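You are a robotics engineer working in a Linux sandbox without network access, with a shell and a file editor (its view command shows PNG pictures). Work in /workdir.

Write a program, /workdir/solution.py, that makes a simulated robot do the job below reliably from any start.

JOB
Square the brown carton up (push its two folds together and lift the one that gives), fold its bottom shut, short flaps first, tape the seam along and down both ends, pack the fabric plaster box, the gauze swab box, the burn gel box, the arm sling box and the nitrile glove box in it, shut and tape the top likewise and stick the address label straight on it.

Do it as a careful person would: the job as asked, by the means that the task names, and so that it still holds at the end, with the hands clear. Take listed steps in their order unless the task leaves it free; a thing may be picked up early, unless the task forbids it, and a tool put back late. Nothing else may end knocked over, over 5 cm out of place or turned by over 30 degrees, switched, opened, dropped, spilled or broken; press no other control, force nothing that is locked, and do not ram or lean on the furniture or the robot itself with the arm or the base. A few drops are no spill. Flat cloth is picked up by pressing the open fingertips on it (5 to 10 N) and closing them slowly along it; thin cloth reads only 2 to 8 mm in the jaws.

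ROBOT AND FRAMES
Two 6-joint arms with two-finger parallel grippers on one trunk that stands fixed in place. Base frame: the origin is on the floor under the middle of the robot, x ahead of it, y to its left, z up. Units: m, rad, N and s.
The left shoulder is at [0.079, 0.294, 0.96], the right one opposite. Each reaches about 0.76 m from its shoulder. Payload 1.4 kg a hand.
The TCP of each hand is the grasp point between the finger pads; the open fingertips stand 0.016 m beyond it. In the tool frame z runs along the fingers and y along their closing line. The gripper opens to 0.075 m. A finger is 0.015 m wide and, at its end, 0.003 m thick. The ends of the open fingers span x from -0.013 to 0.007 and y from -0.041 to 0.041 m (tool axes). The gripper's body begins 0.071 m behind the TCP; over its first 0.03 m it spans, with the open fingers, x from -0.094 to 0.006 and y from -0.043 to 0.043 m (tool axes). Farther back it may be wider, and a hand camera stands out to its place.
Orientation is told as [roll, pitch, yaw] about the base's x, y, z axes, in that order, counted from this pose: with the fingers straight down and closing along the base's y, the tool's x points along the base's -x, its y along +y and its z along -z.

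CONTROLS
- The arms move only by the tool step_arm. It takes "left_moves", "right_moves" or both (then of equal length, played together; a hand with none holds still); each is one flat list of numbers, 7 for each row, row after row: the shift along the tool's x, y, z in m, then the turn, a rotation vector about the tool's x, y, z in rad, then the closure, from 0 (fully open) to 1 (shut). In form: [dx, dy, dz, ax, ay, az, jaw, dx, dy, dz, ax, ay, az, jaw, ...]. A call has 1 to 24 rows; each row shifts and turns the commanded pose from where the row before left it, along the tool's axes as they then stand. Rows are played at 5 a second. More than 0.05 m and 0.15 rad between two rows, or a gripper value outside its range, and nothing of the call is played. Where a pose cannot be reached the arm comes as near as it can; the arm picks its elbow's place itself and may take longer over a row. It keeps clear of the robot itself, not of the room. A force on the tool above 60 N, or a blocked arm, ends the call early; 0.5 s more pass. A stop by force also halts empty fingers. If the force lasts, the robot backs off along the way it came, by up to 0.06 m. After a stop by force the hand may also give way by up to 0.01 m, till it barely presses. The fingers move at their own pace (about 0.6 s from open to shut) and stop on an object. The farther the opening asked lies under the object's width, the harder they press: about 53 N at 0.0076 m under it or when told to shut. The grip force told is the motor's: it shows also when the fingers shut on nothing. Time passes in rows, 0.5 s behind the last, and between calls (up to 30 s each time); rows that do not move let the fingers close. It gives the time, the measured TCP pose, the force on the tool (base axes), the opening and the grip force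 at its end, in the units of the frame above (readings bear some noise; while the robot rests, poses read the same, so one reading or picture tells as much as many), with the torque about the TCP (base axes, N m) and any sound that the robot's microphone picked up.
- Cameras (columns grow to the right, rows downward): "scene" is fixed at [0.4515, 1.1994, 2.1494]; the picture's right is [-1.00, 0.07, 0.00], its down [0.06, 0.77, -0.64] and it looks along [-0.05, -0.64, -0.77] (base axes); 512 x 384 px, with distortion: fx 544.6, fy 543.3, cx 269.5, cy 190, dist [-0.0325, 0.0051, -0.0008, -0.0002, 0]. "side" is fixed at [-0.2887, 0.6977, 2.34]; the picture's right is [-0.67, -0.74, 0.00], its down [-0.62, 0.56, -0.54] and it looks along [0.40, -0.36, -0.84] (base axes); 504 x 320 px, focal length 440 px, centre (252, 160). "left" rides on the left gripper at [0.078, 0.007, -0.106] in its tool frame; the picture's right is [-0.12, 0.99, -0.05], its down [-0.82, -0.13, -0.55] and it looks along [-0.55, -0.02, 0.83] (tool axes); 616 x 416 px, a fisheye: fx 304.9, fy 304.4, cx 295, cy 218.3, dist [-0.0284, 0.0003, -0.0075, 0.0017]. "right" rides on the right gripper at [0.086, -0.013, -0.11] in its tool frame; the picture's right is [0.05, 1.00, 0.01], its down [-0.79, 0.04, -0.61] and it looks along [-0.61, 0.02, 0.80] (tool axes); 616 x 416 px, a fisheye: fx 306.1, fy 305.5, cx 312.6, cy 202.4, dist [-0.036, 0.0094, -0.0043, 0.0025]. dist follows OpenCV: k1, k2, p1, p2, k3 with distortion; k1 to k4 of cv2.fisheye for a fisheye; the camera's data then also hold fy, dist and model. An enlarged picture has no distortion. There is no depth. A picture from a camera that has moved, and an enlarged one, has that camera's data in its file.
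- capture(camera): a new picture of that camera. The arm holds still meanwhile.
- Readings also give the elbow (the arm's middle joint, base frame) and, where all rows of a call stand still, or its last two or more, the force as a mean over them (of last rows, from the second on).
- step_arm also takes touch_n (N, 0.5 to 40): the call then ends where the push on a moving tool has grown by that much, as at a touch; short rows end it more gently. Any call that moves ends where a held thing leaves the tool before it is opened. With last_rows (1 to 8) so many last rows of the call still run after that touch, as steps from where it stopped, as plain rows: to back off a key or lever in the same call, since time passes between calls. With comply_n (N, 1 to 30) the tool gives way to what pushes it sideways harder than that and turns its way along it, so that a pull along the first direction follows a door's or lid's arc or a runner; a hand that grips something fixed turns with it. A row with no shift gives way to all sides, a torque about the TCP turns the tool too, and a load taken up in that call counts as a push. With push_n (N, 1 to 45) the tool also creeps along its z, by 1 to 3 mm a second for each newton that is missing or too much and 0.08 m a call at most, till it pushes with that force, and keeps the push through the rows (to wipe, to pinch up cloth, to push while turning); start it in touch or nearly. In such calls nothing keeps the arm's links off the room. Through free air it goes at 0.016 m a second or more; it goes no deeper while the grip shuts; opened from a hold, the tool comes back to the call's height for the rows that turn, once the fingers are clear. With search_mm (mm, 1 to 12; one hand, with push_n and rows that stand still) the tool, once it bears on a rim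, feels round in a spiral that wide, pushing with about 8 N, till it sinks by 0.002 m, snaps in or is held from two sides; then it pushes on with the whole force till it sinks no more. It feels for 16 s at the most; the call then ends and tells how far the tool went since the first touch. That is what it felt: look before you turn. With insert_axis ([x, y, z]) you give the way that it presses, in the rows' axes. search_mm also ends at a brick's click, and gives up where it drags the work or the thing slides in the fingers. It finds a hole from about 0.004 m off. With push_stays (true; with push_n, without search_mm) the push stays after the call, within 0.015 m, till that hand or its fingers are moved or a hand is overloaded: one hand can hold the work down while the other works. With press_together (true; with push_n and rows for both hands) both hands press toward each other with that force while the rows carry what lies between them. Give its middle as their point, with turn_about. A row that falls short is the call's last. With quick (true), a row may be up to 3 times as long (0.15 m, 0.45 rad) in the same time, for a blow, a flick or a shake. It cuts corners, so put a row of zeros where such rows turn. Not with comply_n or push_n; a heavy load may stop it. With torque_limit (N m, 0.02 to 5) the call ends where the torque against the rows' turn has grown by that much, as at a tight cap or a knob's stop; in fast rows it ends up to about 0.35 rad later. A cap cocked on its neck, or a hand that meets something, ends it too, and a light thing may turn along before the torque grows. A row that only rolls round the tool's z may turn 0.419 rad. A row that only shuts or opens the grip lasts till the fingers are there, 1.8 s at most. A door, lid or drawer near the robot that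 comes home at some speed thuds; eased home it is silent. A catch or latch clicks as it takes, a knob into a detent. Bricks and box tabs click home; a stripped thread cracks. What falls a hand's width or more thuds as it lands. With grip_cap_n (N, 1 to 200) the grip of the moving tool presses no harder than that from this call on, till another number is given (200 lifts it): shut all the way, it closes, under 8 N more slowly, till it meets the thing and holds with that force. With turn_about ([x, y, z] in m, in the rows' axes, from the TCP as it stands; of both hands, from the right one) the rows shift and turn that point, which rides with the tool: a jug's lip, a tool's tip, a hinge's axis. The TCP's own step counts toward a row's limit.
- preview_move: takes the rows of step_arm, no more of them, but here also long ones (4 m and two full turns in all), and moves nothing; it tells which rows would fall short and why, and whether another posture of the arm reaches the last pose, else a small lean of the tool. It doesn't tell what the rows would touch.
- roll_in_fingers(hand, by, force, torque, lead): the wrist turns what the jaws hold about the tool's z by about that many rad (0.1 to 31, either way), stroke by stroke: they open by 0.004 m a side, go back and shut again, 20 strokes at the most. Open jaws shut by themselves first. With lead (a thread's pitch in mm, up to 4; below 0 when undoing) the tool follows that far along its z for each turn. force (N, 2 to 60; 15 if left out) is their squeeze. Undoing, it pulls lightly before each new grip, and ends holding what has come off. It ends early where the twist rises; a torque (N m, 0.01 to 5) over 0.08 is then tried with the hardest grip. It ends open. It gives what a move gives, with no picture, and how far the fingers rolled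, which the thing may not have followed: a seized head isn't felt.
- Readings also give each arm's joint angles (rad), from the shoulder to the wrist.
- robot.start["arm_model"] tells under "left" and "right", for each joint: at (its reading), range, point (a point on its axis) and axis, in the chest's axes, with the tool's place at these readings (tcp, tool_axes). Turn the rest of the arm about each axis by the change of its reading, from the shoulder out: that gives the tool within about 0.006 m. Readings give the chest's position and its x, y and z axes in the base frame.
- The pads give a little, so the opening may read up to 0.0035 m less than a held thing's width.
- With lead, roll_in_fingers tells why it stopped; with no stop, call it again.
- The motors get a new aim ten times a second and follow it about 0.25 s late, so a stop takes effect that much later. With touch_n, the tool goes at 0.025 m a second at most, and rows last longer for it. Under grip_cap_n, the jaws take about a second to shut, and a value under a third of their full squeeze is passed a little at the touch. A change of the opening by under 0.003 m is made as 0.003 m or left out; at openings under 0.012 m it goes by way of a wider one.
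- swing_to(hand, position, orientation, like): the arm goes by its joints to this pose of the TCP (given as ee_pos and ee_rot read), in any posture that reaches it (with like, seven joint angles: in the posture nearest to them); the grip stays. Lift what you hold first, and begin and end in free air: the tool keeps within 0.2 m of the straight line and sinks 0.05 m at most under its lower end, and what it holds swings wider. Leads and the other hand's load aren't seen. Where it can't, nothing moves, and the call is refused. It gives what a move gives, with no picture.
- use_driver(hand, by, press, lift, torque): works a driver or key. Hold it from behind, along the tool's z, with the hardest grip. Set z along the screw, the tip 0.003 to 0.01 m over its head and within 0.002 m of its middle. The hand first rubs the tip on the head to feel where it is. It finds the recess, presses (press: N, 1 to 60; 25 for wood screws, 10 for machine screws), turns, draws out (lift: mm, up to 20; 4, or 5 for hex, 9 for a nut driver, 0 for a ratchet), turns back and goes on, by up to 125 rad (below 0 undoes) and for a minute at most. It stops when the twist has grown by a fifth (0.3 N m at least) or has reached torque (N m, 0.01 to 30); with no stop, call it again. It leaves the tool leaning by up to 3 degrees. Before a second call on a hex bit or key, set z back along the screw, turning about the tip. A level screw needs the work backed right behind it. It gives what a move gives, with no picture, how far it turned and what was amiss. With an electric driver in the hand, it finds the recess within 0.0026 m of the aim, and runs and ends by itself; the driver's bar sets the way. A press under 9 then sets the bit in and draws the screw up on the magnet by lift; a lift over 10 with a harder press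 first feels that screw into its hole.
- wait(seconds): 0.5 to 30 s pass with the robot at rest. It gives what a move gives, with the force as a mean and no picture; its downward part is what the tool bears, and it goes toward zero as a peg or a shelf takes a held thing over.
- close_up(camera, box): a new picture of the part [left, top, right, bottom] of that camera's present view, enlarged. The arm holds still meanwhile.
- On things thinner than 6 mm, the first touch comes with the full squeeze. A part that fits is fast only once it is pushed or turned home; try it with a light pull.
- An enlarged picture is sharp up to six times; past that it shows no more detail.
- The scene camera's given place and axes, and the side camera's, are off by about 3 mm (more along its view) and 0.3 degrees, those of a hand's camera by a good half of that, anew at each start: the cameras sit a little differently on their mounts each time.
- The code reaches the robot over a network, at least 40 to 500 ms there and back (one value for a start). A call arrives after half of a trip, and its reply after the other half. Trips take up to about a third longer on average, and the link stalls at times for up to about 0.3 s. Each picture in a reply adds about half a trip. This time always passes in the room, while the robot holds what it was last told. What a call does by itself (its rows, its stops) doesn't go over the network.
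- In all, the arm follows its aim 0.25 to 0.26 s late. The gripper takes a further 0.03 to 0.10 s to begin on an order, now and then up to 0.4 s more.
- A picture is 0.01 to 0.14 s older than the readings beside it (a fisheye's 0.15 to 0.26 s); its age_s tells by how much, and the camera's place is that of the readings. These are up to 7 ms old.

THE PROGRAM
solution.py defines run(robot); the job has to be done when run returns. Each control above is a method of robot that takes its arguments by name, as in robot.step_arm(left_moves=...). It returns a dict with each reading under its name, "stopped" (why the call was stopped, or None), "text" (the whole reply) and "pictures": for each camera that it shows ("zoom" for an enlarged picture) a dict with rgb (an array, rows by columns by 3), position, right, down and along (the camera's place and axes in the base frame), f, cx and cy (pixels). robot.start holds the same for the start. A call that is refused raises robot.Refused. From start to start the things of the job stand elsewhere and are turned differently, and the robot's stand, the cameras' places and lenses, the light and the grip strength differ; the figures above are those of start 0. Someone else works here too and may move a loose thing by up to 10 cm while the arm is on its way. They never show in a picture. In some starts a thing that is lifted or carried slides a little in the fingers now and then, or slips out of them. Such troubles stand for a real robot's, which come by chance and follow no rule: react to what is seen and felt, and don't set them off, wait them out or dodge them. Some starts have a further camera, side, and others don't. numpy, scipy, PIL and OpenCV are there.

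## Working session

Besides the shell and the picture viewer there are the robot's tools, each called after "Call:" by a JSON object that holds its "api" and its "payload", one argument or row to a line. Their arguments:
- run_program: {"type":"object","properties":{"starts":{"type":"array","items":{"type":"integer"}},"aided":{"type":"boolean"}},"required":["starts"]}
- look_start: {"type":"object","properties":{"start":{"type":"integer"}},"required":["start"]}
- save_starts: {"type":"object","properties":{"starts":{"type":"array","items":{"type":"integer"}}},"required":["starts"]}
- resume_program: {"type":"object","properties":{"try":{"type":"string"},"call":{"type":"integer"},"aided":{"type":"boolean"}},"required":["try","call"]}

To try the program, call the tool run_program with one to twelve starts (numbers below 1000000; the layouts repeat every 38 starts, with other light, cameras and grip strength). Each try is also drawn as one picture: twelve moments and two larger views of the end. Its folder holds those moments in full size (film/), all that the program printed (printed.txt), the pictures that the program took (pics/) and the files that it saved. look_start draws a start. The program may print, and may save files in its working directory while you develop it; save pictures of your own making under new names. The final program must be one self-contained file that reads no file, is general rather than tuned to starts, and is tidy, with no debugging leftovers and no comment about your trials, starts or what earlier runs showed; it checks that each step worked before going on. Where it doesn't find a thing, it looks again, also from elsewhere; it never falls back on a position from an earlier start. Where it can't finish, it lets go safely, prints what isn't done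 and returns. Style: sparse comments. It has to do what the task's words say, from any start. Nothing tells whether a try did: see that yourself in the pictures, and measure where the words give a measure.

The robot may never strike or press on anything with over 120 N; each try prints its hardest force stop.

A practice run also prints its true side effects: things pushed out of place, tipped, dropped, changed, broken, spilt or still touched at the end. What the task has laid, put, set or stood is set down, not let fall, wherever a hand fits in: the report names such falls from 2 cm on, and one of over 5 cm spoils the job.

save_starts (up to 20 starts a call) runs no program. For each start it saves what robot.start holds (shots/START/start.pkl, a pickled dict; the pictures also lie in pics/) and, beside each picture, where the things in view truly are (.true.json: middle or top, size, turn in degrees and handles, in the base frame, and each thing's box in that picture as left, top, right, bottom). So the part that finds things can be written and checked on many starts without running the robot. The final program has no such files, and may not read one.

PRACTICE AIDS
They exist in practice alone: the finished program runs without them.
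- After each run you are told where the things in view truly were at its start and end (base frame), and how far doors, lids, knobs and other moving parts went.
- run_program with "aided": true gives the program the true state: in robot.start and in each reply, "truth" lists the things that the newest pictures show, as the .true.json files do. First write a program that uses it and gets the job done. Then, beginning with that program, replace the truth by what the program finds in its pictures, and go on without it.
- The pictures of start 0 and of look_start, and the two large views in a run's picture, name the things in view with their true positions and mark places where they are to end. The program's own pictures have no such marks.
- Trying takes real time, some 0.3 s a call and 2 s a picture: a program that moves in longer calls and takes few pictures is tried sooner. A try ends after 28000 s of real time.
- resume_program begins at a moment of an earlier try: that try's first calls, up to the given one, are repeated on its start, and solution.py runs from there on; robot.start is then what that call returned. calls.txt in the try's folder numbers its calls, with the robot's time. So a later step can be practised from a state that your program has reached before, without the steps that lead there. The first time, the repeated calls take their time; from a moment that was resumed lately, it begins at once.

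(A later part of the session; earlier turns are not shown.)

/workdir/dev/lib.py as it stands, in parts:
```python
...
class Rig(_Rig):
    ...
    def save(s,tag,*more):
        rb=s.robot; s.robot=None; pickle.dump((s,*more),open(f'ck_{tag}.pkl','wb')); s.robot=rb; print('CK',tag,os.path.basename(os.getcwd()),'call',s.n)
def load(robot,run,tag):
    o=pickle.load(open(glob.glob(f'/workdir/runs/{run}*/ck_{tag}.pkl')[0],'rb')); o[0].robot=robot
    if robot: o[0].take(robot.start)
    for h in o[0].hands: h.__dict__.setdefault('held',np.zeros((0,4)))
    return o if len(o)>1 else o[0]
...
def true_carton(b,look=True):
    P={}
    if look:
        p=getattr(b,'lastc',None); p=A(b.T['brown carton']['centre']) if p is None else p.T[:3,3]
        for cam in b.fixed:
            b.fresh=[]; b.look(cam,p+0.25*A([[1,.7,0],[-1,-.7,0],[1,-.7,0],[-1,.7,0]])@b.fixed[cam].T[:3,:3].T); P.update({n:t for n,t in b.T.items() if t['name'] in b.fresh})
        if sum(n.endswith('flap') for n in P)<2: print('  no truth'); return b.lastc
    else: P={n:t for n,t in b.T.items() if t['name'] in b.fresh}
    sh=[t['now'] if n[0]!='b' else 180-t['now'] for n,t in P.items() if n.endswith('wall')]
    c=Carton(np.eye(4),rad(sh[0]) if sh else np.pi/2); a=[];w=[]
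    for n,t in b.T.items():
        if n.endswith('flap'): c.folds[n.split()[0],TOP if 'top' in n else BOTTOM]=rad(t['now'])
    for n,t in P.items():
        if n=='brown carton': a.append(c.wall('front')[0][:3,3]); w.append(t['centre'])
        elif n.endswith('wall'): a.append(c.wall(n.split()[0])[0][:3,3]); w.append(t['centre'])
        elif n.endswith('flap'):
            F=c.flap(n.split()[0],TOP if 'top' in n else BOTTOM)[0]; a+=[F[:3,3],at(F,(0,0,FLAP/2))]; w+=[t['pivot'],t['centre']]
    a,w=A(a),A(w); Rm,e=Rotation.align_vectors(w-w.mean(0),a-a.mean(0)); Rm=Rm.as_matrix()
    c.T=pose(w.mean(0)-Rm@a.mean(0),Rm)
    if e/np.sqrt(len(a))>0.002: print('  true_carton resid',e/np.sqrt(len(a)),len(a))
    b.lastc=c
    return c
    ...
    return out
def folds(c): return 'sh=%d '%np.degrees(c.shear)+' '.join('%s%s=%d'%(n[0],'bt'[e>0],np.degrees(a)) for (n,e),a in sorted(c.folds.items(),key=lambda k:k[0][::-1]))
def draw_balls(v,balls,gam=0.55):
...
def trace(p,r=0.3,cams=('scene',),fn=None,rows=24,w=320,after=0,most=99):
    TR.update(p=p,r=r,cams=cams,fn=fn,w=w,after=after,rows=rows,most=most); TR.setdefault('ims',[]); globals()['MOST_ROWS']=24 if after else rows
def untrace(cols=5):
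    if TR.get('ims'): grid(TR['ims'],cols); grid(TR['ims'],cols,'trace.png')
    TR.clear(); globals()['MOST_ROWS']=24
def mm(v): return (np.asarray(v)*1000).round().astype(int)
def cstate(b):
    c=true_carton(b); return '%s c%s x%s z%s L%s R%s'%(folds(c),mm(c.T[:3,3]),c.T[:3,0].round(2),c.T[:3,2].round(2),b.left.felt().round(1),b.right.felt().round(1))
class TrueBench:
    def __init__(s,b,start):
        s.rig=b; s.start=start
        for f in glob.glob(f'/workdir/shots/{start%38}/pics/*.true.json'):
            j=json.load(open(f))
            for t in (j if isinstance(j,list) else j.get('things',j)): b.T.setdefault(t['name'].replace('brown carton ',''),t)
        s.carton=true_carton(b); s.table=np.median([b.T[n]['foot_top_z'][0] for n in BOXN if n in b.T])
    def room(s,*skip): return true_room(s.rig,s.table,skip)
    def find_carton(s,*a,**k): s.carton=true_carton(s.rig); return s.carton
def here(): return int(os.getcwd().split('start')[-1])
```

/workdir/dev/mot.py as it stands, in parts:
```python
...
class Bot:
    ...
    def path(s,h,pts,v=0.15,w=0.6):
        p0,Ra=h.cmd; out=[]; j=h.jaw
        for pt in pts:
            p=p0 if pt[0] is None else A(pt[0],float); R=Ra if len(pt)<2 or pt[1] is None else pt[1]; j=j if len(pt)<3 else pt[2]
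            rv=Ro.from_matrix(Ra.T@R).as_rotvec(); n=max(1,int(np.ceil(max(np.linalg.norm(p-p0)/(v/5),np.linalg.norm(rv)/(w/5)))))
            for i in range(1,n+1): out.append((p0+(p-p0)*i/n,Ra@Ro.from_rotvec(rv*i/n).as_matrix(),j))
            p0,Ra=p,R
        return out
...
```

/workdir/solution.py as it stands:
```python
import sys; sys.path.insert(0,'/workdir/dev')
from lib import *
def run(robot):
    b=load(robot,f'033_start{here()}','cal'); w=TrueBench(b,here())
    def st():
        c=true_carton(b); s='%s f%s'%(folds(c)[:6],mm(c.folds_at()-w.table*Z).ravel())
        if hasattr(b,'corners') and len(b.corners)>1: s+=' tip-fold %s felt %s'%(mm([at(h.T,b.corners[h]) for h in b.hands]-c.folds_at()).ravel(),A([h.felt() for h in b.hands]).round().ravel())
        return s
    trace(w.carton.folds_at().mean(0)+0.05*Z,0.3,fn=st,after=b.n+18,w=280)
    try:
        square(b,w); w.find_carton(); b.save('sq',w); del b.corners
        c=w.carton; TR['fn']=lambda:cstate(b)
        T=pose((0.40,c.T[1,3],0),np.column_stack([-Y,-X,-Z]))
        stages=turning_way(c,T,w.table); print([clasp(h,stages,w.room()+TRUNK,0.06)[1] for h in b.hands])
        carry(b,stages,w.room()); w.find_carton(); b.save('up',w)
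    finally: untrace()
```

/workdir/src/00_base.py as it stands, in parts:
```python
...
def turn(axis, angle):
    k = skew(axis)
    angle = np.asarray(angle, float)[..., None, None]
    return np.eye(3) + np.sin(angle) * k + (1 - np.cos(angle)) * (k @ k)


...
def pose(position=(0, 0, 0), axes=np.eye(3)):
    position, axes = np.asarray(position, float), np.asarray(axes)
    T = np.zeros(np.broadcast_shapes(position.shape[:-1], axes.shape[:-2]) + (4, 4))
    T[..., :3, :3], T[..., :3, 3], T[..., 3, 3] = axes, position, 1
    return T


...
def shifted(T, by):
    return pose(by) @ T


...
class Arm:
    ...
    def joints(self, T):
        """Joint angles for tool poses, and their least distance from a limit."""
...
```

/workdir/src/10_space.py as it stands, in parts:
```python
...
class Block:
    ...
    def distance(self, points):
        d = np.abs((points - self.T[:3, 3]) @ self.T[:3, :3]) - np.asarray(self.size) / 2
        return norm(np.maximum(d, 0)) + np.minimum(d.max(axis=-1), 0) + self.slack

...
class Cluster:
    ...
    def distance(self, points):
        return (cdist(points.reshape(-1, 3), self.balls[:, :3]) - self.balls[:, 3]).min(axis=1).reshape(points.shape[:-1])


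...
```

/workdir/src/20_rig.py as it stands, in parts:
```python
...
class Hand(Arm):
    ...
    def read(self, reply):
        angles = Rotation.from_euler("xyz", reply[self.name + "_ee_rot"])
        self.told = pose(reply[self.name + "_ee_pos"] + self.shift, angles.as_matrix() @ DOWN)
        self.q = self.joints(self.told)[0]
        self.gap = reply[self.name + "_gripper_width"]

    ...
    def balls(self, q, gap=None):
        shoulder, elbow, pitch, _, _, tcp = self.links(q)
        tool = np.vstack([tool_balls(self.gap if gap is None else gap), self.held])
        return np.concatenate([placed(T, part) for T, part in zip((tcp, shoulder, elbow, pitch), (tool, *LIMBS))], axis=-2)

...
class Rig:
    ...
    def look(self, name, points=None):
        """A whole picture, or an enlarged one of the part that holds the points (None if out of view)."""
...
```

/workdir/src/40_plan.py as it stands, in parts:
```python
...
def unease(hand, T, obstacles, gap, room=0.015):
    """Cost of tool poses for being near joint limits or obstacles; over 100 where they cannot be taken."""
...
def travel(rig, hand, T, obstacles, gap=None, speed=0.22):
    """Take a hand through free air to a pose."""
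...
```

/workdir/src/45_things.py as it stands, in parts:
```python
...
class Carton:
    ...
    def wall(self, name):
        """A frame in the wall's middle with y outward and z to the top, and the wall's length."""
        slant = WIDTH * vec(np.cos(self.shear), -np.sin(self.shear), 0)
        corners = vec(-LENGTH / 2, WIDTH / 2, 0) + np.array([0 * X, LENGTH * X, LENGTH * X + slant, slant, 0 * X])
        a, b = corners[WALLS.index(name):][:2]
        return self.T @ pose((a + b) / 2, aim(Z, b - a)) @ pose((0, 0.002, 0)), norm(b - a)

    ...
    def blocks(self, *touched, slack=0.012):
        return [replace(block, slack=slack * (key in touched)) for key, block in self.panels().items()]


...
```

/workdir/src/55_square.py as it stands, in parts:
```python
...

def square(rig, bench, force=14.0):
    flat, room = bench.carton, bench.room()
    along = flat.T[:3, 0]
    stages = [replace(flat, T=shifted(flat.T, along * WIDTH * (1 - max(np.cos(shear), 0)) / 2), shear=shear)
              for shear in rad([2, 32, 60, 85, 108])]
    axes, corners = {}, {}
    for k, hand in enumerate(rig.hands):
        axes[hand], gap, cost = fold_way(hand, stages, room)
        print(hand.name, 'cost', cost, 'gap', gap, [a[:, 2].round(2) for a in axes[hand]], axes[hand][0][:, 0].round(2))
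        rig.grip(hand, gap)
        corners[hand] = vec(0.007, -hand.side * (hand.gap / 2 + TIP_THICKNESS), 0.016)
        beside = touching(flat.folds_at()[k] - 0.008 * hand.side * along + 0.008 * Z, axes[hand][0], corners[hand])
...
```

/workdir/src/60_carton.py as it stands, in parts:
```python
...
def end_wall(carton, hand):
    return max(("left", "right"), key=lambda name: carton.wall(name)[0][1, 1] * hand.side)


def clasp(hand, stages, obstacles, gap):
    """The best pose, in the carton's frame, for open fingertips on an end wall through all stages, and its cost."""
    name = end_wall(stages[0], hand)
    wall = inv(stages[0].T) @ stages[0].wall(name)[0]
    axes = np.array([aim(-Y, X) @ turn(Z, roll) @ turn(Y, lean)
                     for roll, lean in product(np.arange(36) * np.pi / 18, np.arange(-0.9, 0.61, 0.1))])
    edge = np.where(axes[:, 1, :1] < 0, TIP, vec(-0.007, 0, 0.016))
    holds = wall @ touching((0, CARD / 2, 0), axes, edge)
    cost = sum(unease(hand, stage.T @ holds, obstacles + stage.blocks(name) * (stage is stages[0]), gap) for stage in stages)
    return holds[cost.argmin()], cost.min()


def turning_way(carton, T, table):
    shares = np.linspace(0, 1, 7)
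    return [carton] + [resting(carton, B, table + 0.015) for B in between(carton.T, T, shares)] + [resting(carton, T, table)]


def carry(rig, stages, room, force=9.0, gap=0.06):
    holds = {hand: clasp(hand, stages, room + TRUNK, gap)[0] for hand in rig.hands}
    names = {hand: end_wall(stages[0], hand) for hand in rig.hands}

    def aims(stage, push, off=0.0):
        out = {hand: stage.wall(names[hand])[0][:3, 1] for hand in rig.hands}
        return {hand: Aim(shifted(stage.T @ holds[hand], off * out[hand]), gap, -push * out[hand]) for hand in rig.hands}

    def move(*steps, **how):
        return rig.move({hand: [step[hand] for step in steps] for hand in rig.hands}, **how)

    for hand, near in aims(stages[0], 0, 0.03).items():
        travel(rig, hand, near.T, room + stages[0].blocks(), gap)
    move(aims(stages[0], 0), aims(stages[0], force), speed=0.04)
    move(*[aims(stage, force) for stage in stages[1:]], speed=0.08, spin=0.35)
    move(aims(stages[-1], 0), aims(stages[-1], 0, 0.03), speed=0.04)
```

View /workdir/view/a.png

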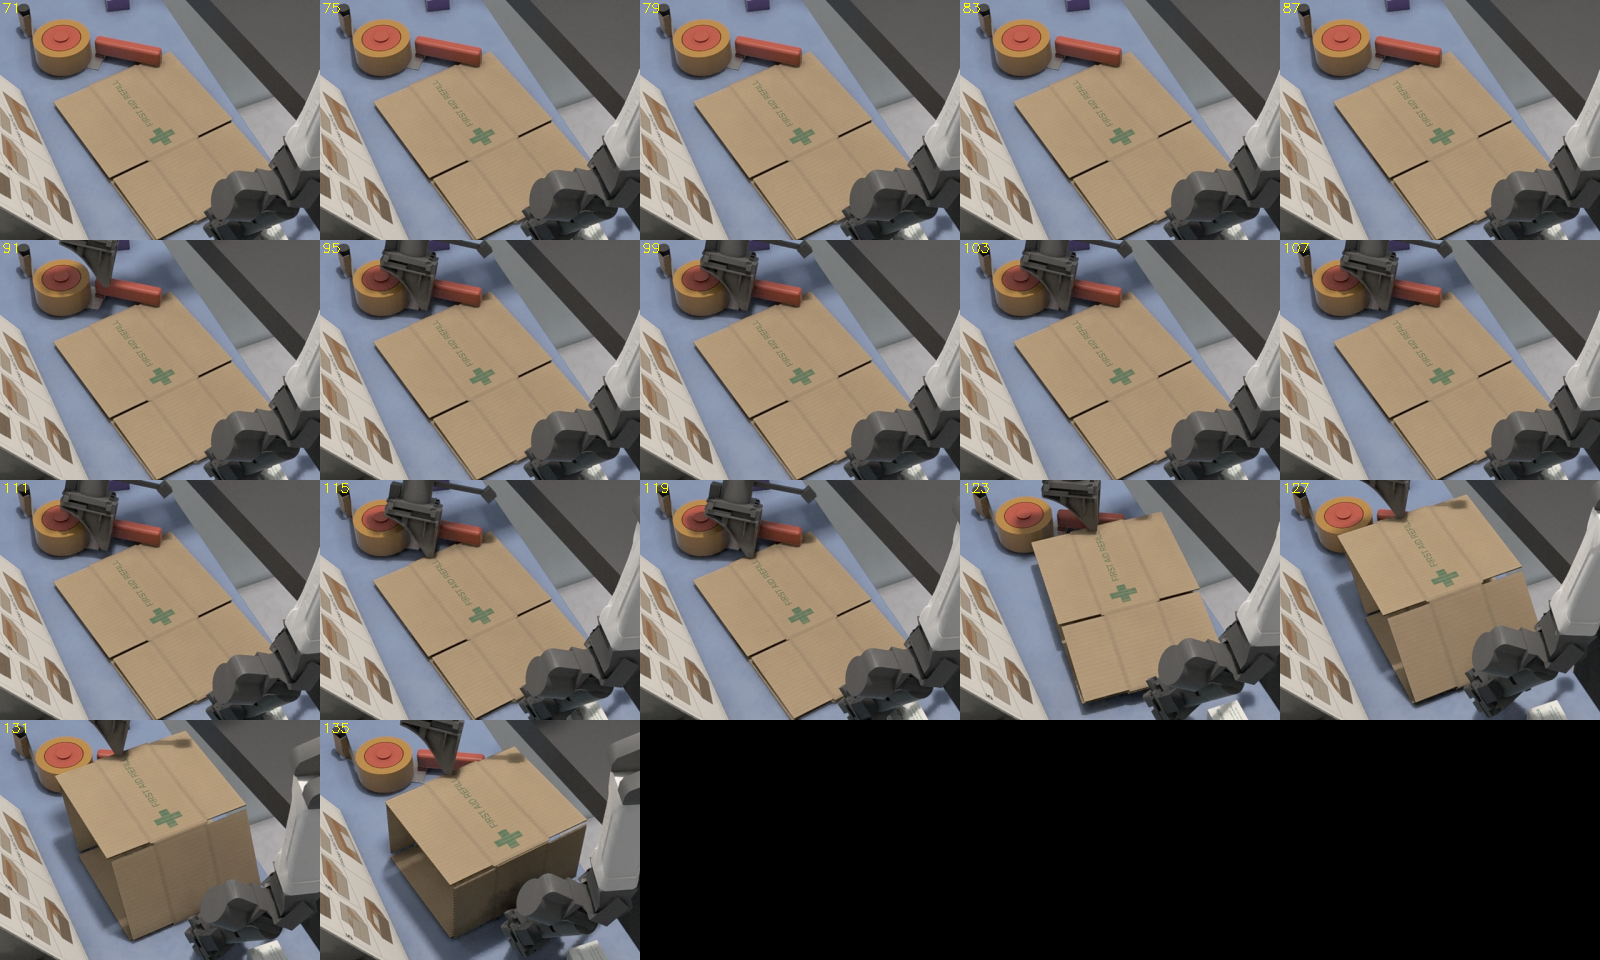

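```bash
cd /workdir && python3 - <<'E'
p='/workdir/dev/lib.py'; s=open(p).read()
s=s.replace("""s.carton=true_carton(b); s.table""","""b.fresh=[t['name'] for t in b.T.values()]; s.carton=true_carton(b,False); s.table""")
s=s.replace("""        if sum(n.endswith('flap') for n in P)<2: print('  no truth'); return b.lastc""","""        for cam in (*b.fixed,'left','right'):
            if sum(n.endswith('flap') for n in P)<3: b.fresh=[]; b.look(cam); P.update({n:t for n,t in b.T.items() if t['name'] in b.fresh})
        if sum(n.endswith('flap') for n in P)<2: print('  no truth'); return b.lastc""")
open(p,'w').write(s)
E
sed -i 's/w=280/w=240/' solution.py
```

```text
(no output)
```

Call:
{"api": "resume_program", "payload": {
  "try": "033_start30",
  "call": 66,
  "aided": true
}}

```text
start 30: the program ran to its end; ended at 130 s after 77 calls; force stops 0; side effects: rc carton back is still touched; rc carton back top is still touched; picture: runs/036_start30/film.png
truly, at the start (base frame, m): brown carton middle [0.361, -0.005, 0.746], turned -88.0 degrees; fabric plaster box middle [0.604, -0.515, 0.756], turned -148.0 degrees; brown carton inside top [0.317, -0.007, 0.823], turned -88.0 degrees; gauze swab box middle [0.336, 0.217, 0.762], turned -99.0 degrees; burn gel box middle [0.359, 0.325, 0.758], turned -162.0 degrees; arm sling box middle [0.453, 0.254, 0.758], turned -43.0 degrees; nitrile glove box middle [0.254, -0.473, 0.759], turned 69.0 degrees; address label middle [0.66, 0.171, 0.819], turned -98.0 degrees; red tape gun middle [0.393, -0.344, 0.773], turned -47.0 degrees; brown carton right bottom flap middle [0.282, -0.192, 0.748], turned to -0.0 degrees (shut 90.0, open 0.0); brown carton right wall middle [0.367, -0.19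, 0.748], turned to 2.0 degrees (shut 90.0, open 0.0); brown carton back bottom flap middle [0.277, -0.157, 0.754], turned to 0.0 degrees (shut 90.0, open 0.0); brown carton back wall middle [0.366, -0.155, 0.754], turned to 178.0 degrees (shut 90.0, open 0.0); brown carton back top flap middle [0.455, -0.152, 0.754], turned to 0.0 degrees (shut 90.0, open 0.0)
truly, at the end (base frame, m): brown carton middle [0.37, -0.067, 0.753], turned -88.0 degrees; fabric plaster box middle [0.604, -0.515, 0.756], turned -148.0 degrees; brown carton inside top [0.326, -0.074, 0.829], turned -88.0 degrees; gauze swab box middle [0.337, 0.219, 0.762], turned -98.0 degrees; burn gel box middle [0.359, 0.325, 0.758], turned -162.0 degrees; arm sling box middle [0.453, 0.254, 0.758], turned -43.0 degrees; nitrile glove box middle [0.254, -0.473, 0.759], turned 69.0 degrees; address label middle [0.66, 0.171, 0.819], turned -98.0 degrees; brown carton left wall middle [0.368, -0.012, 0.813], turned to 45.9 degrees (shut 90.0, open 0.0); brown carton left top flap middle [0.453, -0.009, 0.813], turned to -0.0 degrees (shut 90.0, open 0.0); brown carton right wall middle [0.376, -0.234, 0.796], turned to 45.9 degrees (shut 90.0, open 0.0); brown carton back wall middle [0.374, -0.179, 0.857], turned to 134.1 degrees (shut 90.0, open 0.0); brown carton right top flap middle [0.461, -0.23, 0.797], turned to 1.3 degrees (shut 90.0, open 0.0); brown carton back top flap middle [0.463, -0.175, 0.857], turned to 0.0 degrees (shut 90.0, open 0.0); red tape gun middle [0.397, -0.356, 0.773], turned -39.0 degrees; brown carton right bottom flap middle [0.291, -0.237, 0.796], turned to 0.0 degrees (shut 90.0, open 0.0)
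truly, parts that move: brown carton right bottom flap turns from 90 (shut) to 0 (open) degrees: -0 at the start, -0 to -0 on the way, 0 at the end; brown carton right wall turns from 90 (shut) to 0 (open) degrees: 2 at the start, 2 to 135 on the way, 45.9 at the end; brown carton back bottom flap turns from 90 (shut) to 0 (open) degrees: 0 at the start, 0 to 0.1 on the way, 0.1 at the end; brown carton back wall turns from 90 (shut) to 0 (open) degrees: 178 at the start, 45 to 178 on the way, 134.1 at the end; brown carton back top flap turns from 90 (shut) to 0 (open) degrees: 0 at the start, 0 to 0 on the way, 0 at the end; brown carton left wall turns from 90 (shut) to 0 (open) degrees: 2 at the start, 2 to 135 on the way, 45.9 at the end; brown carton left top flap turns from 90 (shut) to 0 (open) degrees: 0 at the start, 0 to 0 on the way, -0 at the end; brown carton left bottom flap turns from 90 (shut) to 0 (open) degrees: 0 at the start, 0 to 0 on the way, -0 at the end
left cost 8.19603689746946 gap 0 [array([ 0.31, -0.53, -0.79]), array([ 0.31, -0.53, -0.79]), array([ 0.31, -0.53, -0.79]), array([ 0.32, -0.7 , -0.64]), array([ 0.32, -0.7 , -0.64])] [-0.93 -0.35 -0.13]
right cost 114.62902948723008 gap 0.010618355708910433 [array([ 0.37,  0.21, -0.9 ]), array([ 0.37,  0.21, -0.9 ]), array([ 0.37,  0.21, -0.9 ]), array([ 0.37,  0.21, -0.9 ]), array([ 0.37,  0.21, -0.9 ])] [-0.78  0.61 -0.17]
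84 sh=116 f[ 368   25    3  371 -129  138] tip-fold [-6  3  4  0 13 10] felt [ 1. -1. -3. -0.  1.  8.]
88 sh=116 f[ 368   25    3  370 -129  138] tip-fold [-5  3  5  0 11  9] felt [ 1. -1. -1.  0.  1.  7.]
92 sh=116 f[ 368   25    3  370 -129  138] tip-fold [-14  91  29   0  11   9] felt [-0. -0. -0.  0.  1.  7.]
96 sh=135 f[ 359   12    3  360 -102  109] tip-fold [ -4 104  29  20  12   9] felt [-0. -0. -0. -0. -4. 11.]
100 sh=103 f[ 356   -9    3  359 -194  149] tip-fold [ -2 125  29   3   9   9] felt [ 0. -0. -0. -1.  1.  4.]
104 sh=89  f[ 356   -9    3  360 -232  153] tip-fold [ -2 125  29   7  11  30] felt [-0. -0. -0. -0. -0.  1.]
CK sq 036_start30 call 109
[np.float64(2.3538160770528935), np.float64(237.14715533033706)]
110 sh=88 bb=0 fb=0 lb=0 rb=0 bt=0 ft=0 lt=0 rt=0 c[ 358 -119  822] x[ 0.02 -1.    0.  ] z[ 1.    0.02 -0.  ] L[-0.7 -0.   2.4] R[-0.4 -0.4  1.2]
114 sh=88 bb=0 fb=0 lb=0 rb=0 bt=0 ft=0 lt=0 rt=0 c[ 358 -119  822] x[ 0.02 -1.    0.  ] z[1.   0.02 0.  ] L[ 0.3 -0.6 -0.6] R[-0.4 -0.4  1.2]
118 sh=88 bb=0 fb=0 lb=0 rb=0 bt=0 ft=0 lt=0 rt=0 c[ 358 -119  822] x[ 0.02 -1.    0.  ] z[1.   0.02 0.  ] L[ 0.3 -0.6 -0.6] R[-0.7 -0.7  2. ]
122 sh=88 bb=0 fb=0 lb=0 rb=0 bt=0 ft=0 lt=0 rt=0 c[ 358 -119  822] x[ 0.02 -1.    0.  ] z[ 1.    0.02 -0.  ] L[ 0.3 -0.6 -0.6] R[-0.8 -4.4  9.6]
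126 sh=94 bb=0 fb=0 lb=0 rb=0 bt=0 ft=0 lt=0 rt=0 c[ 357 -137  822] x[-0. -1. -0.] z[ 1. -0.  0.] L[ 2.   3.6 -1.9] R[  3.9 -11.9   8.5]
130 sh=107 bb=0 fb=0 lb=0 rb=0 bt=0 ft=2 lt=0 rt=0 c[ 378 -154  878] x[-0.01 -0.74 -0.67] z[ 1.    0.04 -0.05] L[1.1 5.2 1.9] R[-0.1 -4.1  5.2]
134 sh=103 bb=0 fb=0 lb=0 rb=0 bt=0 ft=2 lt=0 rt=1 c[ 380 -143  876] x[-0.02 -0.79 -0.61] z[ 1.    0.02 -0.07] L[-0.6 12.   4.6] R[-1.1 -5.7  9.1]
138 sh=49 bb=0 fb=0 lb=0 rb=0 bt=0 ft=2 lt=0 rt=1 c[370 -78 829] x[ 0.04 -0.99 -0.1 ] z[ 1.    0.04 -0.  ] L[-1.   1.  -0.8] R[-0.  -0.3  0.3]
CK up 036_start30 call 143
```

```bash
cd /workdir && python3 - <<'E'
p='/workdir/src/60_carton.py'; s=open(p).read()
a=s.index('def clasp('); b=s.index('def turning_way')
s=s[:a]+'''def clasp(hand, stages, room):
    """Tool poses for open fingertips on an end wall, rocking on them from stage to stage, and their cost."""
    name = end_wall(stages[0], hand)
    rolls = np.array([roll for roll in np.arange(24) * np.pi / 12 if abs(np.sin(roll)) > 0.6])
    leans = np.arange(-0.9, 0.61, 0.15)
    edges = np.where(leans[:, None] < 0, vec(-0.007, 0, 0.016), vec(0.007, 0, 0.016))
    holds = (pose((0, CARD / 2, 0), aim(-Y, X) @ turn(Z, rolls))[:, None] @ pose((0, 0, -0.016))
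             @ pose(edges, turn(Y, leans)) @ pose(-edges))
    ways = np.array([stage.wall(name)[0] @ holds for stage in stages])
    rocking = 4 * (leans - leans[:, None]) ** 2
    total, trail = np.zeros(holds.shape[:2]), []
    for stage, T in zip(stages, ways):
        through = total[:, None] + rocking
        trail.append(through.argmin(axis=2))
        cost = unease(hand, T.reshape(-1, 4, 4), room + TRUNK + stage.blocks(name), OPEN_WIDTH)
        total = through.min(axis=2) + cost.reshape(total.shape)
    roll, lean = np.unravel_index(total.argmin(), total.shape)
    way = []
    for T, back in zip(ways[::-1], trail[::-1]):
        way.insert(0, T[roll, lean])
        lean = back[roll, lean]
    return way, total.min()


'''+s[b:]
a=s.index('def carry(')
s=s[:a]+'''def carry(rig, stages, room, force=9.0):
    ways = {hand: clasp(hand, stages, room)[0] for hand in rig.hands}
    names = {hand: end_wall(stages[0], hand) for hand in rig.hands}

    def aims(n, push, off=0.0):
        out = {hand: stages[n].wall(names[hand])[0][:3, 1] for hand in rig.hands}
        return {hand: Aim(shifted(ways[hand][n], off * out[hand]), OPEN_WIDTH, -push * out[hand]) for hand in rig.hands}

    def move(*steps, **how):
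        return rig.move({hand: [step[hand] for step in steps] for hand in rig.hands}, **how)

    for hand, near in aims(0, 0, 0.025).items():
        travel(rig, hand, near.T, room + stages[0].blocks(), OPEN_WIDTH)
    move(aims(0, 0), aims(0, force), speed=0.04)
    for n in range(1, len(stages)):
        move(aims(n, force), speed=0.08, spin=0.35)
    move(aims(-1, 0), aims(-1, 0, 0.025), speed=0.04)
'''
s=s.replace("np.where(leans[:, None] < 0, vec(-0.007, 0, 0.016), vec(0.007, 0, 0.016))","np.where(leans[:, None] > 0, vec(-0.007, 0, 0.016), vec(0.007, 0, 0.016))")
open(p,'w').write(s)
E
cat >> dev/lib.py <<'E'
def why(h,way,obs,gap=None):
    out=[]
    for k,T in enumerate(way):
        o=obs[k] if isinstance(obs[0],list) else obs
        q,m=h.joints(T); B=h.balls(q,gap); d=[(x.distance(B[:,:3])-B[:,3]) for x in o]; i=int(np.argmin([x.min() for x in d]))
        out.append('z%s J%d:%.2f o%d/b%d:%d'%(T[:3,2].round(1),np.minimum(q-LOW,HIGH-q).argmin()+1,m,i,d[i].argmin(),d[i].min()*1000))
    print(h.name,' | '.join(out))
E
cat > dev/t.py <<'E'
from lib import *
b,w=load(None,'036_start30','sq'); c=w.carton
T=pose((0.42,-0.05,0),np.column_stack([-Y,-X,-Z]))
st=turning_way(c,T,w.table)
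for h in b.hands:
    t=time.time(); way,cost=clasp(h,st,w.room()); print(cost,time.time()-t); why(h,way,w.room()+TRUNK,.075)
E
cd dev; python3 t.py
```

```text
6.056242843422582 0.05745196342468262
left z[-0.1 -1.  -0.1] J5:0.22 o0/b94:22 | z[-0.1 -1.  -0.1] J5:0.22 o8/b94:30 | z[-0.1 -1.  -0.1] J5:0.14 o8/b94:57 | z[ 0. -1. -0.] J4:0.14 o14/b95:69 | z[ 0.1 -1.  -0.1] J4:0.20 o14/b95:75 | z[ 0.2 -1.  -0.2] J6:0.31 o0/b32:79 | z[ 0.3 -0.9 -0.3] J6:0.29 o8/b32:64 | z[ 0.2 -0.9 -0.4] J6:0.28 o8/b32:49 | z[ 0.2 -0.9 -0.4] J6:0.28 o8/b32:39
227.5220902153445 0.04965400695800781
right z[ 0.7  0.6 -0.4] J3:0.26 o1/b64:-16 | z[ 0.7  0.6 -0.4] J3:0.25 o1/b68:-4 | z[ 0.5  0.7 -0.5] J5:0.49 o3/b68:14 | z[ 0.3  0.7 -0.6] J5:0.59 o3/b68:45 | z[ 0.2  0.7 -0.6] J5:0.67 o3/b68:71 | z[ 0.   0.7 -0.7] J4:0.56 o13/b105:83 | z[-0.1  0.8 -0.5] J4:0.33 o5/b32:56 | z[-0.2  0.9 -0.4] J4:0.15 o6/b82:27 | z[-0.2  0.9 -0.4] J4:0.19 o6/b82:15
```

```bash
cd /workdir && python3 - <<'E'
p='/workdir/src/60_carton.py'; s=open(p).read()
s=s.replace("def clasp(hand, stages, room):","def clasp(hand, stages, room, spot):")
s=s.replace("ways = np.array([stage.wall(name)[0] @ holds for stage in stages])","ways = np.array([shifted(stage.wall(name)[0], stage.T[:3, :3] @ spot) @ holds for stage in stages])")
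s=s.replace("def carry(rig, stages, room, force=9.0):","def carry(rig, stages, room, spot, force=9.0):").replace("clasp(hand, stages, room)[0]","clasp(hand, stages, room, spot)[0]")
open(p,'w').write(s)
E
cat > dev/t.py <<'E'
from lib import *
b,w=load(None,'036_start30','sq'); c=w.carton
for dy in (0,0.04,0.08):
  T=pose((0.42,-0.05,0),np.column_stack([-Y,-X,-Z]))
  st=turning_way(replace(c,T=shifted(c.T,dy*Y)),T,w.table)
  print(dy,[[round(clasp(h,st,w.room(),vec(0,o,0))[1]) for h in b.hands] for o in (0,-0.02,-0.035)])
E
cd dev; python3 t.py
```

```text
0 [[6, 228], [5, 109], [7, 24]]
0.04 [[7, 216], [6, 110], [8, 24]]
0.08 [[8, 5], [6, 5], [10, 24]]
```

```bash
cd /workdir && cat > solution.py <<'E'
import sys; sys.path.insert(0,'/workdir/dev')
from lib import *
def run(robot):
    b,w=load(robot,'036_start30','sq'); c=w.carton
    trace(c.T[:3,3]+0.05*Z,0.3,fn=lambda:cstate(b),after=b.n+4,w=240)
    try:
        T=pose((0.42,-0.05,0),np.column_stack([-Y,-X,-Z]))
        carry(b,turning_way(c,T,w.table),w.room(),vec(0,-0.035,0)); w.find_carton(); b.save('up',w)
    finally: untrace(6)
E
python3 - <<'E'
p='/workdir/dev/lib.py'; s=open(p).read()
s=s.replace("""sorted(c.folds.items(),key=lambda k:k[0][::-1]))""","""sorted(c.folds.items(),key=lambda k:k[0][::-1]) if abs(a)>0.04)""")
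open(p,'w').write(s)
E
```

```text
(no output)
```

Call:
{"api": "resume_program", "payload": {
  "try": "036_start30",
  "call": 109,
  "aided": true
}}

```text
start 30: the program ran to its end; ended at 131 s after 49 calls; force stops 0; side effects: none; picture: runs/037_start30/film.png
truly, at the start (base frame, m): brown carton middle [0.361, -0.005, 0.746], turned -88.0 degrees; fabric plaster box middle [0.604, -0.515, 0.756], turned -148.0 degrees; brown carton inside top [0.317, -0.007, 0.823], turned -88.0 degrees; gauze swab box middle [0.336, 0.217, 0.762], turned -99.0 degrees; burn gel box middle [0.359, 0.325, 0.758], turned -162.0 degrees; arm sling box middle [0.453, 0.254, 0.758], turned -43.0 degrees; nitrile glove box middle [0.254, -0.473, 0.759], turned 69.0 degrees; address label middle [0.66, 0.171, 0.819], turned -98.0 degrees; red tape gun middle [0.393, -0.344, 0.773], turned -47.0 degrees; brown carton right bottom flap middle [0.282, -0.192, 0.748], turned to -0.0 degrees (shut 90.0, open 0.0); brown carton right wall middle [0.367, -0.19, 0.748], turned to 2.0 degrees (shut 90.0, open 0.0); brown carton back bottom flap middle [0.277, -0.157, 0.754], turned to 0.0 degrees (shut 90.0, open 0.0); brown carton back wall middle [0.366, -0.155, 0.754], turned to 178.0 degrees (shut 90.0, open 0.0); brown carton back top flap middle [0.455, -0.152, 0.754], turned to 0.0 degrees (shut 90.0, open 0.0)
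truly, at the end (base frame, m): brown carton middle [0.316, -0.019, 0.87], turned -81.0 degrees; fabric plaster box middle [0.604, -0.515, 0.756], turned -148.0 degrees; brown carton inside top [0.392, -0.007, 0.915], turned -81.0 degrees; gauze swab box middle [0.34, 0.22, 0.762], turned -103.0 degrees; burn gel box middle [0.359, 0.325, 0.758], turned -162.0 degrees; arm sling box middle [0.453, 0.254, 0.758], turned -43.0 degrees; nitrile glove box middle [0.254, -0.473, 0.759], turned 69.0 degrees; address label middle [0.66, 0.171, 0.819], turned -98.0 degrees; brown carton right wall middle [0.407, -0.149, 0.87], turned to 65.3 degrees (shut 90.0, open 0.0); brown carton left wall middle [0.373, 0.072, 0.87], turned to 65.3 degrees (shut 90.0, open 0.0); brown carton right bottom flap middle [0.407, -0.149, 0.955], turned to 0.0 degrees (shut 90.0, open 0.0); brown carton left bottom flap middle [0.373, 0.072, 0.955], turned to -0.0 degrees (shut 90.0, open 0.0); brown carton right top flap middle [0.407, -0.149, 0.785], turned to -0.0 degrees (shut 90.0, open 0.0); brown carton left top flap middle [0.373, 0.072, 0.785], turned to 0.0 degrees (shut 90.0, open 0.0); brown carton back wall middle [0.464, -0.059, 0.87], turned to 114.7 degrees (shut 90.0, open 0.0); brown carton back bottom flap middle [0.464, -0.059, 0.959], turned to 0.1 degrees (shut 90.0, open 0.0)
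truly, parts that move: brown carton right bottom flap turns from 90 (shut) to 0 (open) degrees: -0 at the start, -0 to -0 on the way, 0 at the end; brown carton right wall turns from 90 (shut) to 0 (open) degrees: 2 at the start, 2 to 78.3 on the way, 65.3 at the end; brown carton back bottom flap turns from 90 (shut) to 0 (open) degrees: 0 at the start, 0 to 0.1 on the way, 0.1 at the end; brown carton back wall turns from 90 (shut) to 0 (open) degrees: 178 at the start, 45 to 178 on the way, 114.7 at the end; brown carton back top flap turns from 90 (shut) to 0 (open) degrees: 0 at the start, 0 to 0 on the way, 0 at the end; brown carton left wall turns from 90 (shut) to 0 (open) degrees: 2 at the start, 2 to 135 on the way, 65.3 at the end; brown carton left top flap turns from 90 (shut) to 0 (open) degrees: 0 at the start, 0 to 0 on the way, 0 at the end; brown carton left bottom flap turns from 90 (shut) to 0 (open) degrees: 0 at the start, 0 to 0 on the way, -0 at the end
113 sh=88  c[ 358 -119  822] x[ 0.02 -1.    0.  ] z[ 1.    0.02 -0.  ] L[ 0.7 -1.5  0.6] R[ 0.3 -0.9  0.8]
117 sh=88  c[ 358 -115  822] x[ 0. -1.  0.] z[1. 0. 0.] L[0.3 7.5 1.4] R[ -1.2 -10.1  -0.9]
121 sh=78  c[344 -95 834] x[-0.19 -0.98 -0.05] z[ 0.98 -0.19  0.  ] L[0.7 5.8 0.4] R[-4.  -8.8 -1.6]
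125 sh=75  c[358 -78 869] x[-0.22 -0.98  0.02] z[ 0.94 -0.21 -0.28] L[ 1.9  6.2 -0.5] R[-1.7 -6.8 -0.5]
129 sh=75  c[371 -68 895] x[-0.22 -0.97  0.07] z[ 0.83 -0.23 -0.51] L[ 2.1  6.4 -1.9] R[-1.9 -7.4  0.4]
133 sh=76  c[379 -59 911] x[-0.17 -0.98  0.13] z[ 0.63 -0.21 -0.75] L[ 1.5  5.8 -2.1] R[-1.9 -6.3 -0.5]
137 sh=74  c[392 -45 920] x[-0.11 -0.98  0.18] z[ 0.41 -0.21 -0.89] L[ 0.8  6.4 -1.4] R[-1.4 -6.2  0.5]
141 sh=71  c[402 -29 906] x[-0.   -0.98  0.22] z[ 0.16 -0.21 -0.96] L[ 0.6  6.  -1.5] R[-0.9 -5.5  0.6]
145 sh=59  c[398  -4 877] x[ 0.18 -0.97  0.13] z[-0.05 -0.14 -0.99] L[-0.3  3.4  0. ] R[ 0.9 -4.1 -0.1]
149 sh=55  c[395   5 873] x[ 0.2  -0.98  0.06] z[-0.03 -0.07 -1.  ] L[-0.7  3.9  1. ] R[ 0.  -3.7  0.6]
  ! limit right 1 2 [-0.18  1.06  1.3   1.55 -1.02  1.3 ] -0.01
153 sh=65  c[392  -7 870] x[ 0.16 -0.99 -0.  ] z[ 0.  0. -1.] L[-0.5  0.5 -0.6] R[-0.5 -0.2  0.3]
CK up 037_start30 call 158
```

View /workdir/view/a.png

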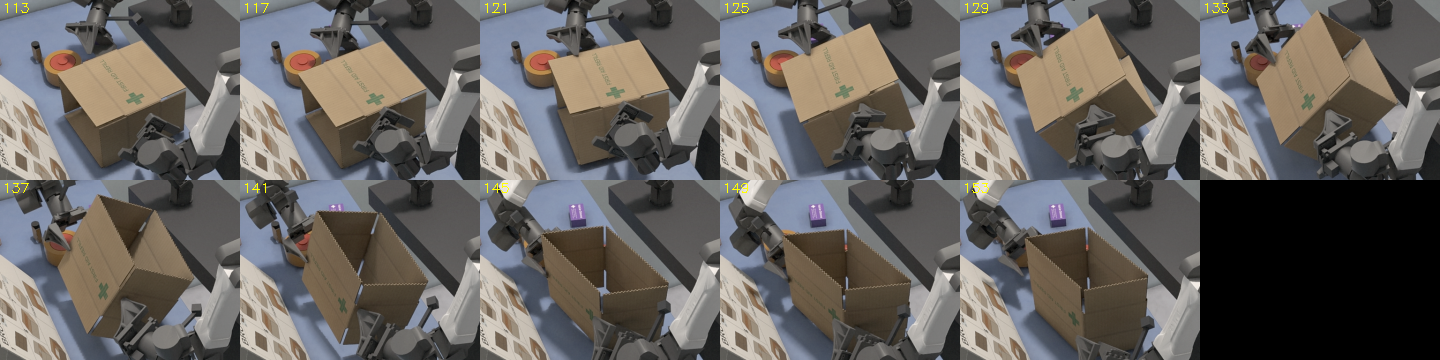

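```bash
cd /workdir && sed -i 's/force=9.0/force=4.0/' src/60_carton.py
```

```text
(no output)
```

Call:
{"api": "resume_program", "payload": {
  "try": "036_start30",
  "call": 109,
  "aided": true
}}

```text
start 30: the program ran to its end; ended at 130 s after 49 calls; force stops 0; side effects: rc carton back top is still touched; picture: runs/038_start30/film.png
truly, at the start (base frame, m): brown carton middle [0.361, -0.005, 0.746], turned -88.0 degrees; fabric plaster box middle [0.604, -0.515, 0.756], turned -148.0 degrees; brown carton inside top [0.317, -0.007, 0.823], turned -88.0 degrees; gauze swab box middle [0.336, 0.217, 0.762], turned -99.0 degrees; burn gel box middle [0.359, 0.325, 0.758], turned -162.0 degrees; arm sling box middle [0.453, 0.254, 0.758], turned -43.0 degrees; nitrile glove box middle [0.254, -0.473, 0.759], turned 69.0 degrees; address label middle [0.66, 0.171, 0.819], turned -98.0 degrees; red tape gun middle [0.393, -0.344, 0.773], turned -47.0 degrees; brown carton right bottom flap middle [0.282, -0.192, 0.748], turned to -0.0 degrees (shut 90.0, open 0.0); brown carton right wall middle [0.367, -0.19, 0.748], turned to 2.0 degrees (shut 90.0, open 0.0); brown carton back bottom flap middle [0.277, -0.157, 0.754], turned to 0.0 degrees (shut 90.0, open 0.0); brown carton back wall middle [0.366, -0.155, 0.754], turned to 178.0 degrees (shut 90.0, open 0.0); brown carton back top flap middle [0.455, -0.152, 0.754], turned to 0.0 degrees (shut 90.0, open 0.0)
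truly, at the end (base frame, m): brown carton middle [0.355, -0.096, 0.75], turned -103.0 degrees; fabric plaster box middle [0.604, -0.515, 0.756], turned -148.0 degrees; brown carton inside top [0.318, -0.088, 0.83], turned -103.0 degrees; gauze swab box middle [0.34, 0.22, 0.762], turned -103.0 degrees; burn gel box middle [0.359, 0.325, 0.758], turned -162.0 degrees; arm sling box middle [0.453, 0.254, 0.758], turned -43.0 degrees; nitrile glove box middle [0.254, -0.473, 0.759], turned 69.0 degrees; address label middle [0.66, 0.171, 0.819], turned -98.0 degrees; brown carton back top flap middle [0.449, -0.138, 0.888], turned to 8.3 degrees (shut 90.0, open 0.0); brown carton right top flap middle [0.417, -0.235, 0.818], turned to 0.0 degrees (shut 90.0, open 0.0); brown carton left wall middle [0.384, 0.001, 0.826], turned to 82.1 degrees (shut 90.0, open 0.0); brown carton left top flap middle [0.466, -0.017, 0.819], turned to -0.0 degrees (shut 90.0, open 0.0); brown carton back wall middle [0.364, -0.119, 0.902], turned to 97.9 degrees (shut 90.0, open 0.0); brown carton right wall middle [0.335, -0.217, 0.826], turned to 82.1 degrees (shut 90.0, open 0.0); brown carton front top flap middle [0.441, -0.116, 0.745], turned to 4.9 degrees (shut 90.0, open 0.0); brown carton left bottom flap middle [0.301, 0.02, 0.834], turned to -0.0 degrees (shut 90.0, open 0.0)
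truly, parts that move: brown carton right bottom flap turns from 90 (shut) to 0 (open) degrees: -0 at the start, -0 to -0 on the way, 0 at the end; brown carton right wall turns from 90 (shut) to 0 (open) degrees: 2 at the start, 2 to 92.7 on the way, 82.1 at the end; brown carton back bottom flap turns from 90 (shut) to 0 (open) degrees: 0 at the start, 0 to 0.1 on the way, 0.1 at the end; brown carton back wall turns from 90 (shut) to 0 (open) degrees: 178 at the start, 87.3 to 178 on the way, 97.9 at the end; brown carton back top flap turns from 90 (shut) to 0 (open) degrees: 0 at the start, 0 to 8.3 on the way, 8.3 at the end; brown carton right top flap turns from 90 (shut) to 0 (open) degrees: -0 at the start, -0 to -0 on the way, 0 at the end; brown carton left wall turns from 90 (shut) to 0 (open) degrees: 88.8 at the start, 82.1 to 92.7 on the way, 82.1 at the end; brown carton left top flap turns from 90 (shut) to 0 (open) degrees: -0 at the start, -0 to -0 on the way, -0 at the end
113 sh=88  c[ 358 -119  822] x[ 0.02 -1.    0.  ] z[1.   0.02 0.  ] L[ 0.7 -1.6  0.7] R[-2.1 -1.7  0.3]
117 sh=88  c[ 358 -115  822] x[ 0.01 -1.   -0.  ] z[1.   0.01 0.  ] L[0.  3.1 0.1] R[ 0.5 -4.   0.1]
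121 sh=83  c[ 347 -104  828] x[-0.12 -0.99 -0.05] z[ 0.99 -0.12 -0.  ] L[ 0.2  1.5 -0. ] R[-0.1 -2.  -0.8]
125 sh=87  c[352 -97 844] x[-0.15 -0.98 -0.09] z[ 0.98 -0.14 -0.1 ] L[0.6 2.5 0.9] R[-1.1 -3.4 -0.3]
129 sh=88  c[355 -96 822] x[-0.22 -0.98  0.  ] z[ 0.98 -0.22 -0.  ] L[-0.   0.6 -2. ] R[-0.9 -1.2  0.3]
133 sh=88  c[355 -96 822] x[-0.22 -0.98  0.  ] z[ 0.98 -0.22  0.  ] L[-0.1  0.4  0. ] R[ 0.3 -0.4 -0.1]
137 sh=88  c[355 -96 822] x[-0.22 -0.98  0.  ] z[ 0.98 -0.22  0.  ] L[-0.4  0.6 -1.2] R[-0.7 -0.3  0.2]
141 sh=88  c[355 -96 822] x[-0.22 -0.98  0.  ] z[ 0.98 -0.22  0.  ] L[ 0.5 -0.5  0.6] R[-0.3  0.3  0. ]
145 sh=91  c[356 -96 823] x[-0.22 -0.98  0.  ] z[ 0.98 -0.22 -0.01] L[ 0.1  0.2 -0.1] R[-0.6 -0.7  1.6]
149 sh=92 bt=6 c[357 -97 824] x[-0.22 -0.98 -0.  ] z[ 0.97 -0.22 -0.03] L[ 0.5 -0.   0.2] R[-1.  -0.8  4.3]
  ! limit right 1 2 [-0.18  1.06  1.3   1.55 -1.02  1.3 ] -0.01
153 sh=82 bt=8 ft=4 c[362 -98 827] x[-0.22 -0.98  0.  ] z[ 0.97 -0.22 -0.09] L[ 0.1  0.  -0.2] R[1.3 0.4 2.6]
CK up 038_start30 call 158
```

```bash
cd /workdir && sed -i 's/force=4.0/force=6.0/' src/60_carton.py && sed -i 's|def square(rig, bench, force=14.0)|def square(rig, bench, force=14.0, slide=0.075)|; s|along \* WIDTH \* (1 - max(np.cos(shear), 0)) / 2|along * slide * (1 - max(np.cos(shear), 0))|; /print(hand.name/d' src/55_square.py && cat > solution.py <<'E'
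import sys; sys.path.insert(0,'/workdir/dev')
from lib import *
def run(robot):
    b=load(robot,f'033_start{here()}','cal'); w=TrueBench(b,here())
    square(b,w,slide=0.01); c=w.find_carton(); b.save('sq',w)
    trace(c.T[:3,3]+0.05*Z,0.3,fn=lambda:cstate(b)+' e%s'%mm([at(h.T,TIP)-at(h.goal.T,TIP) for h in b.hands]).ravel(),after=b.n+4,w=240)
    try:
        T=pose((0.42,-0.03,0),np.column_stack([-Y,-X,-Z])); st=turning_way(c,T,w.table); spot=vec(0,-0.015,0)
        for h in b.hands: way,cost=clasp(h,st,w.room(),spot); print(round(cost),[(T[:3,2].round(1),T[:3,0].round(1)) for T in way[::4]])
        carry(b,st,w.room(),spot); w.find_carton(); b.save('up',w)
    finally: untrace(6)
E
```

```text
(no output)
```

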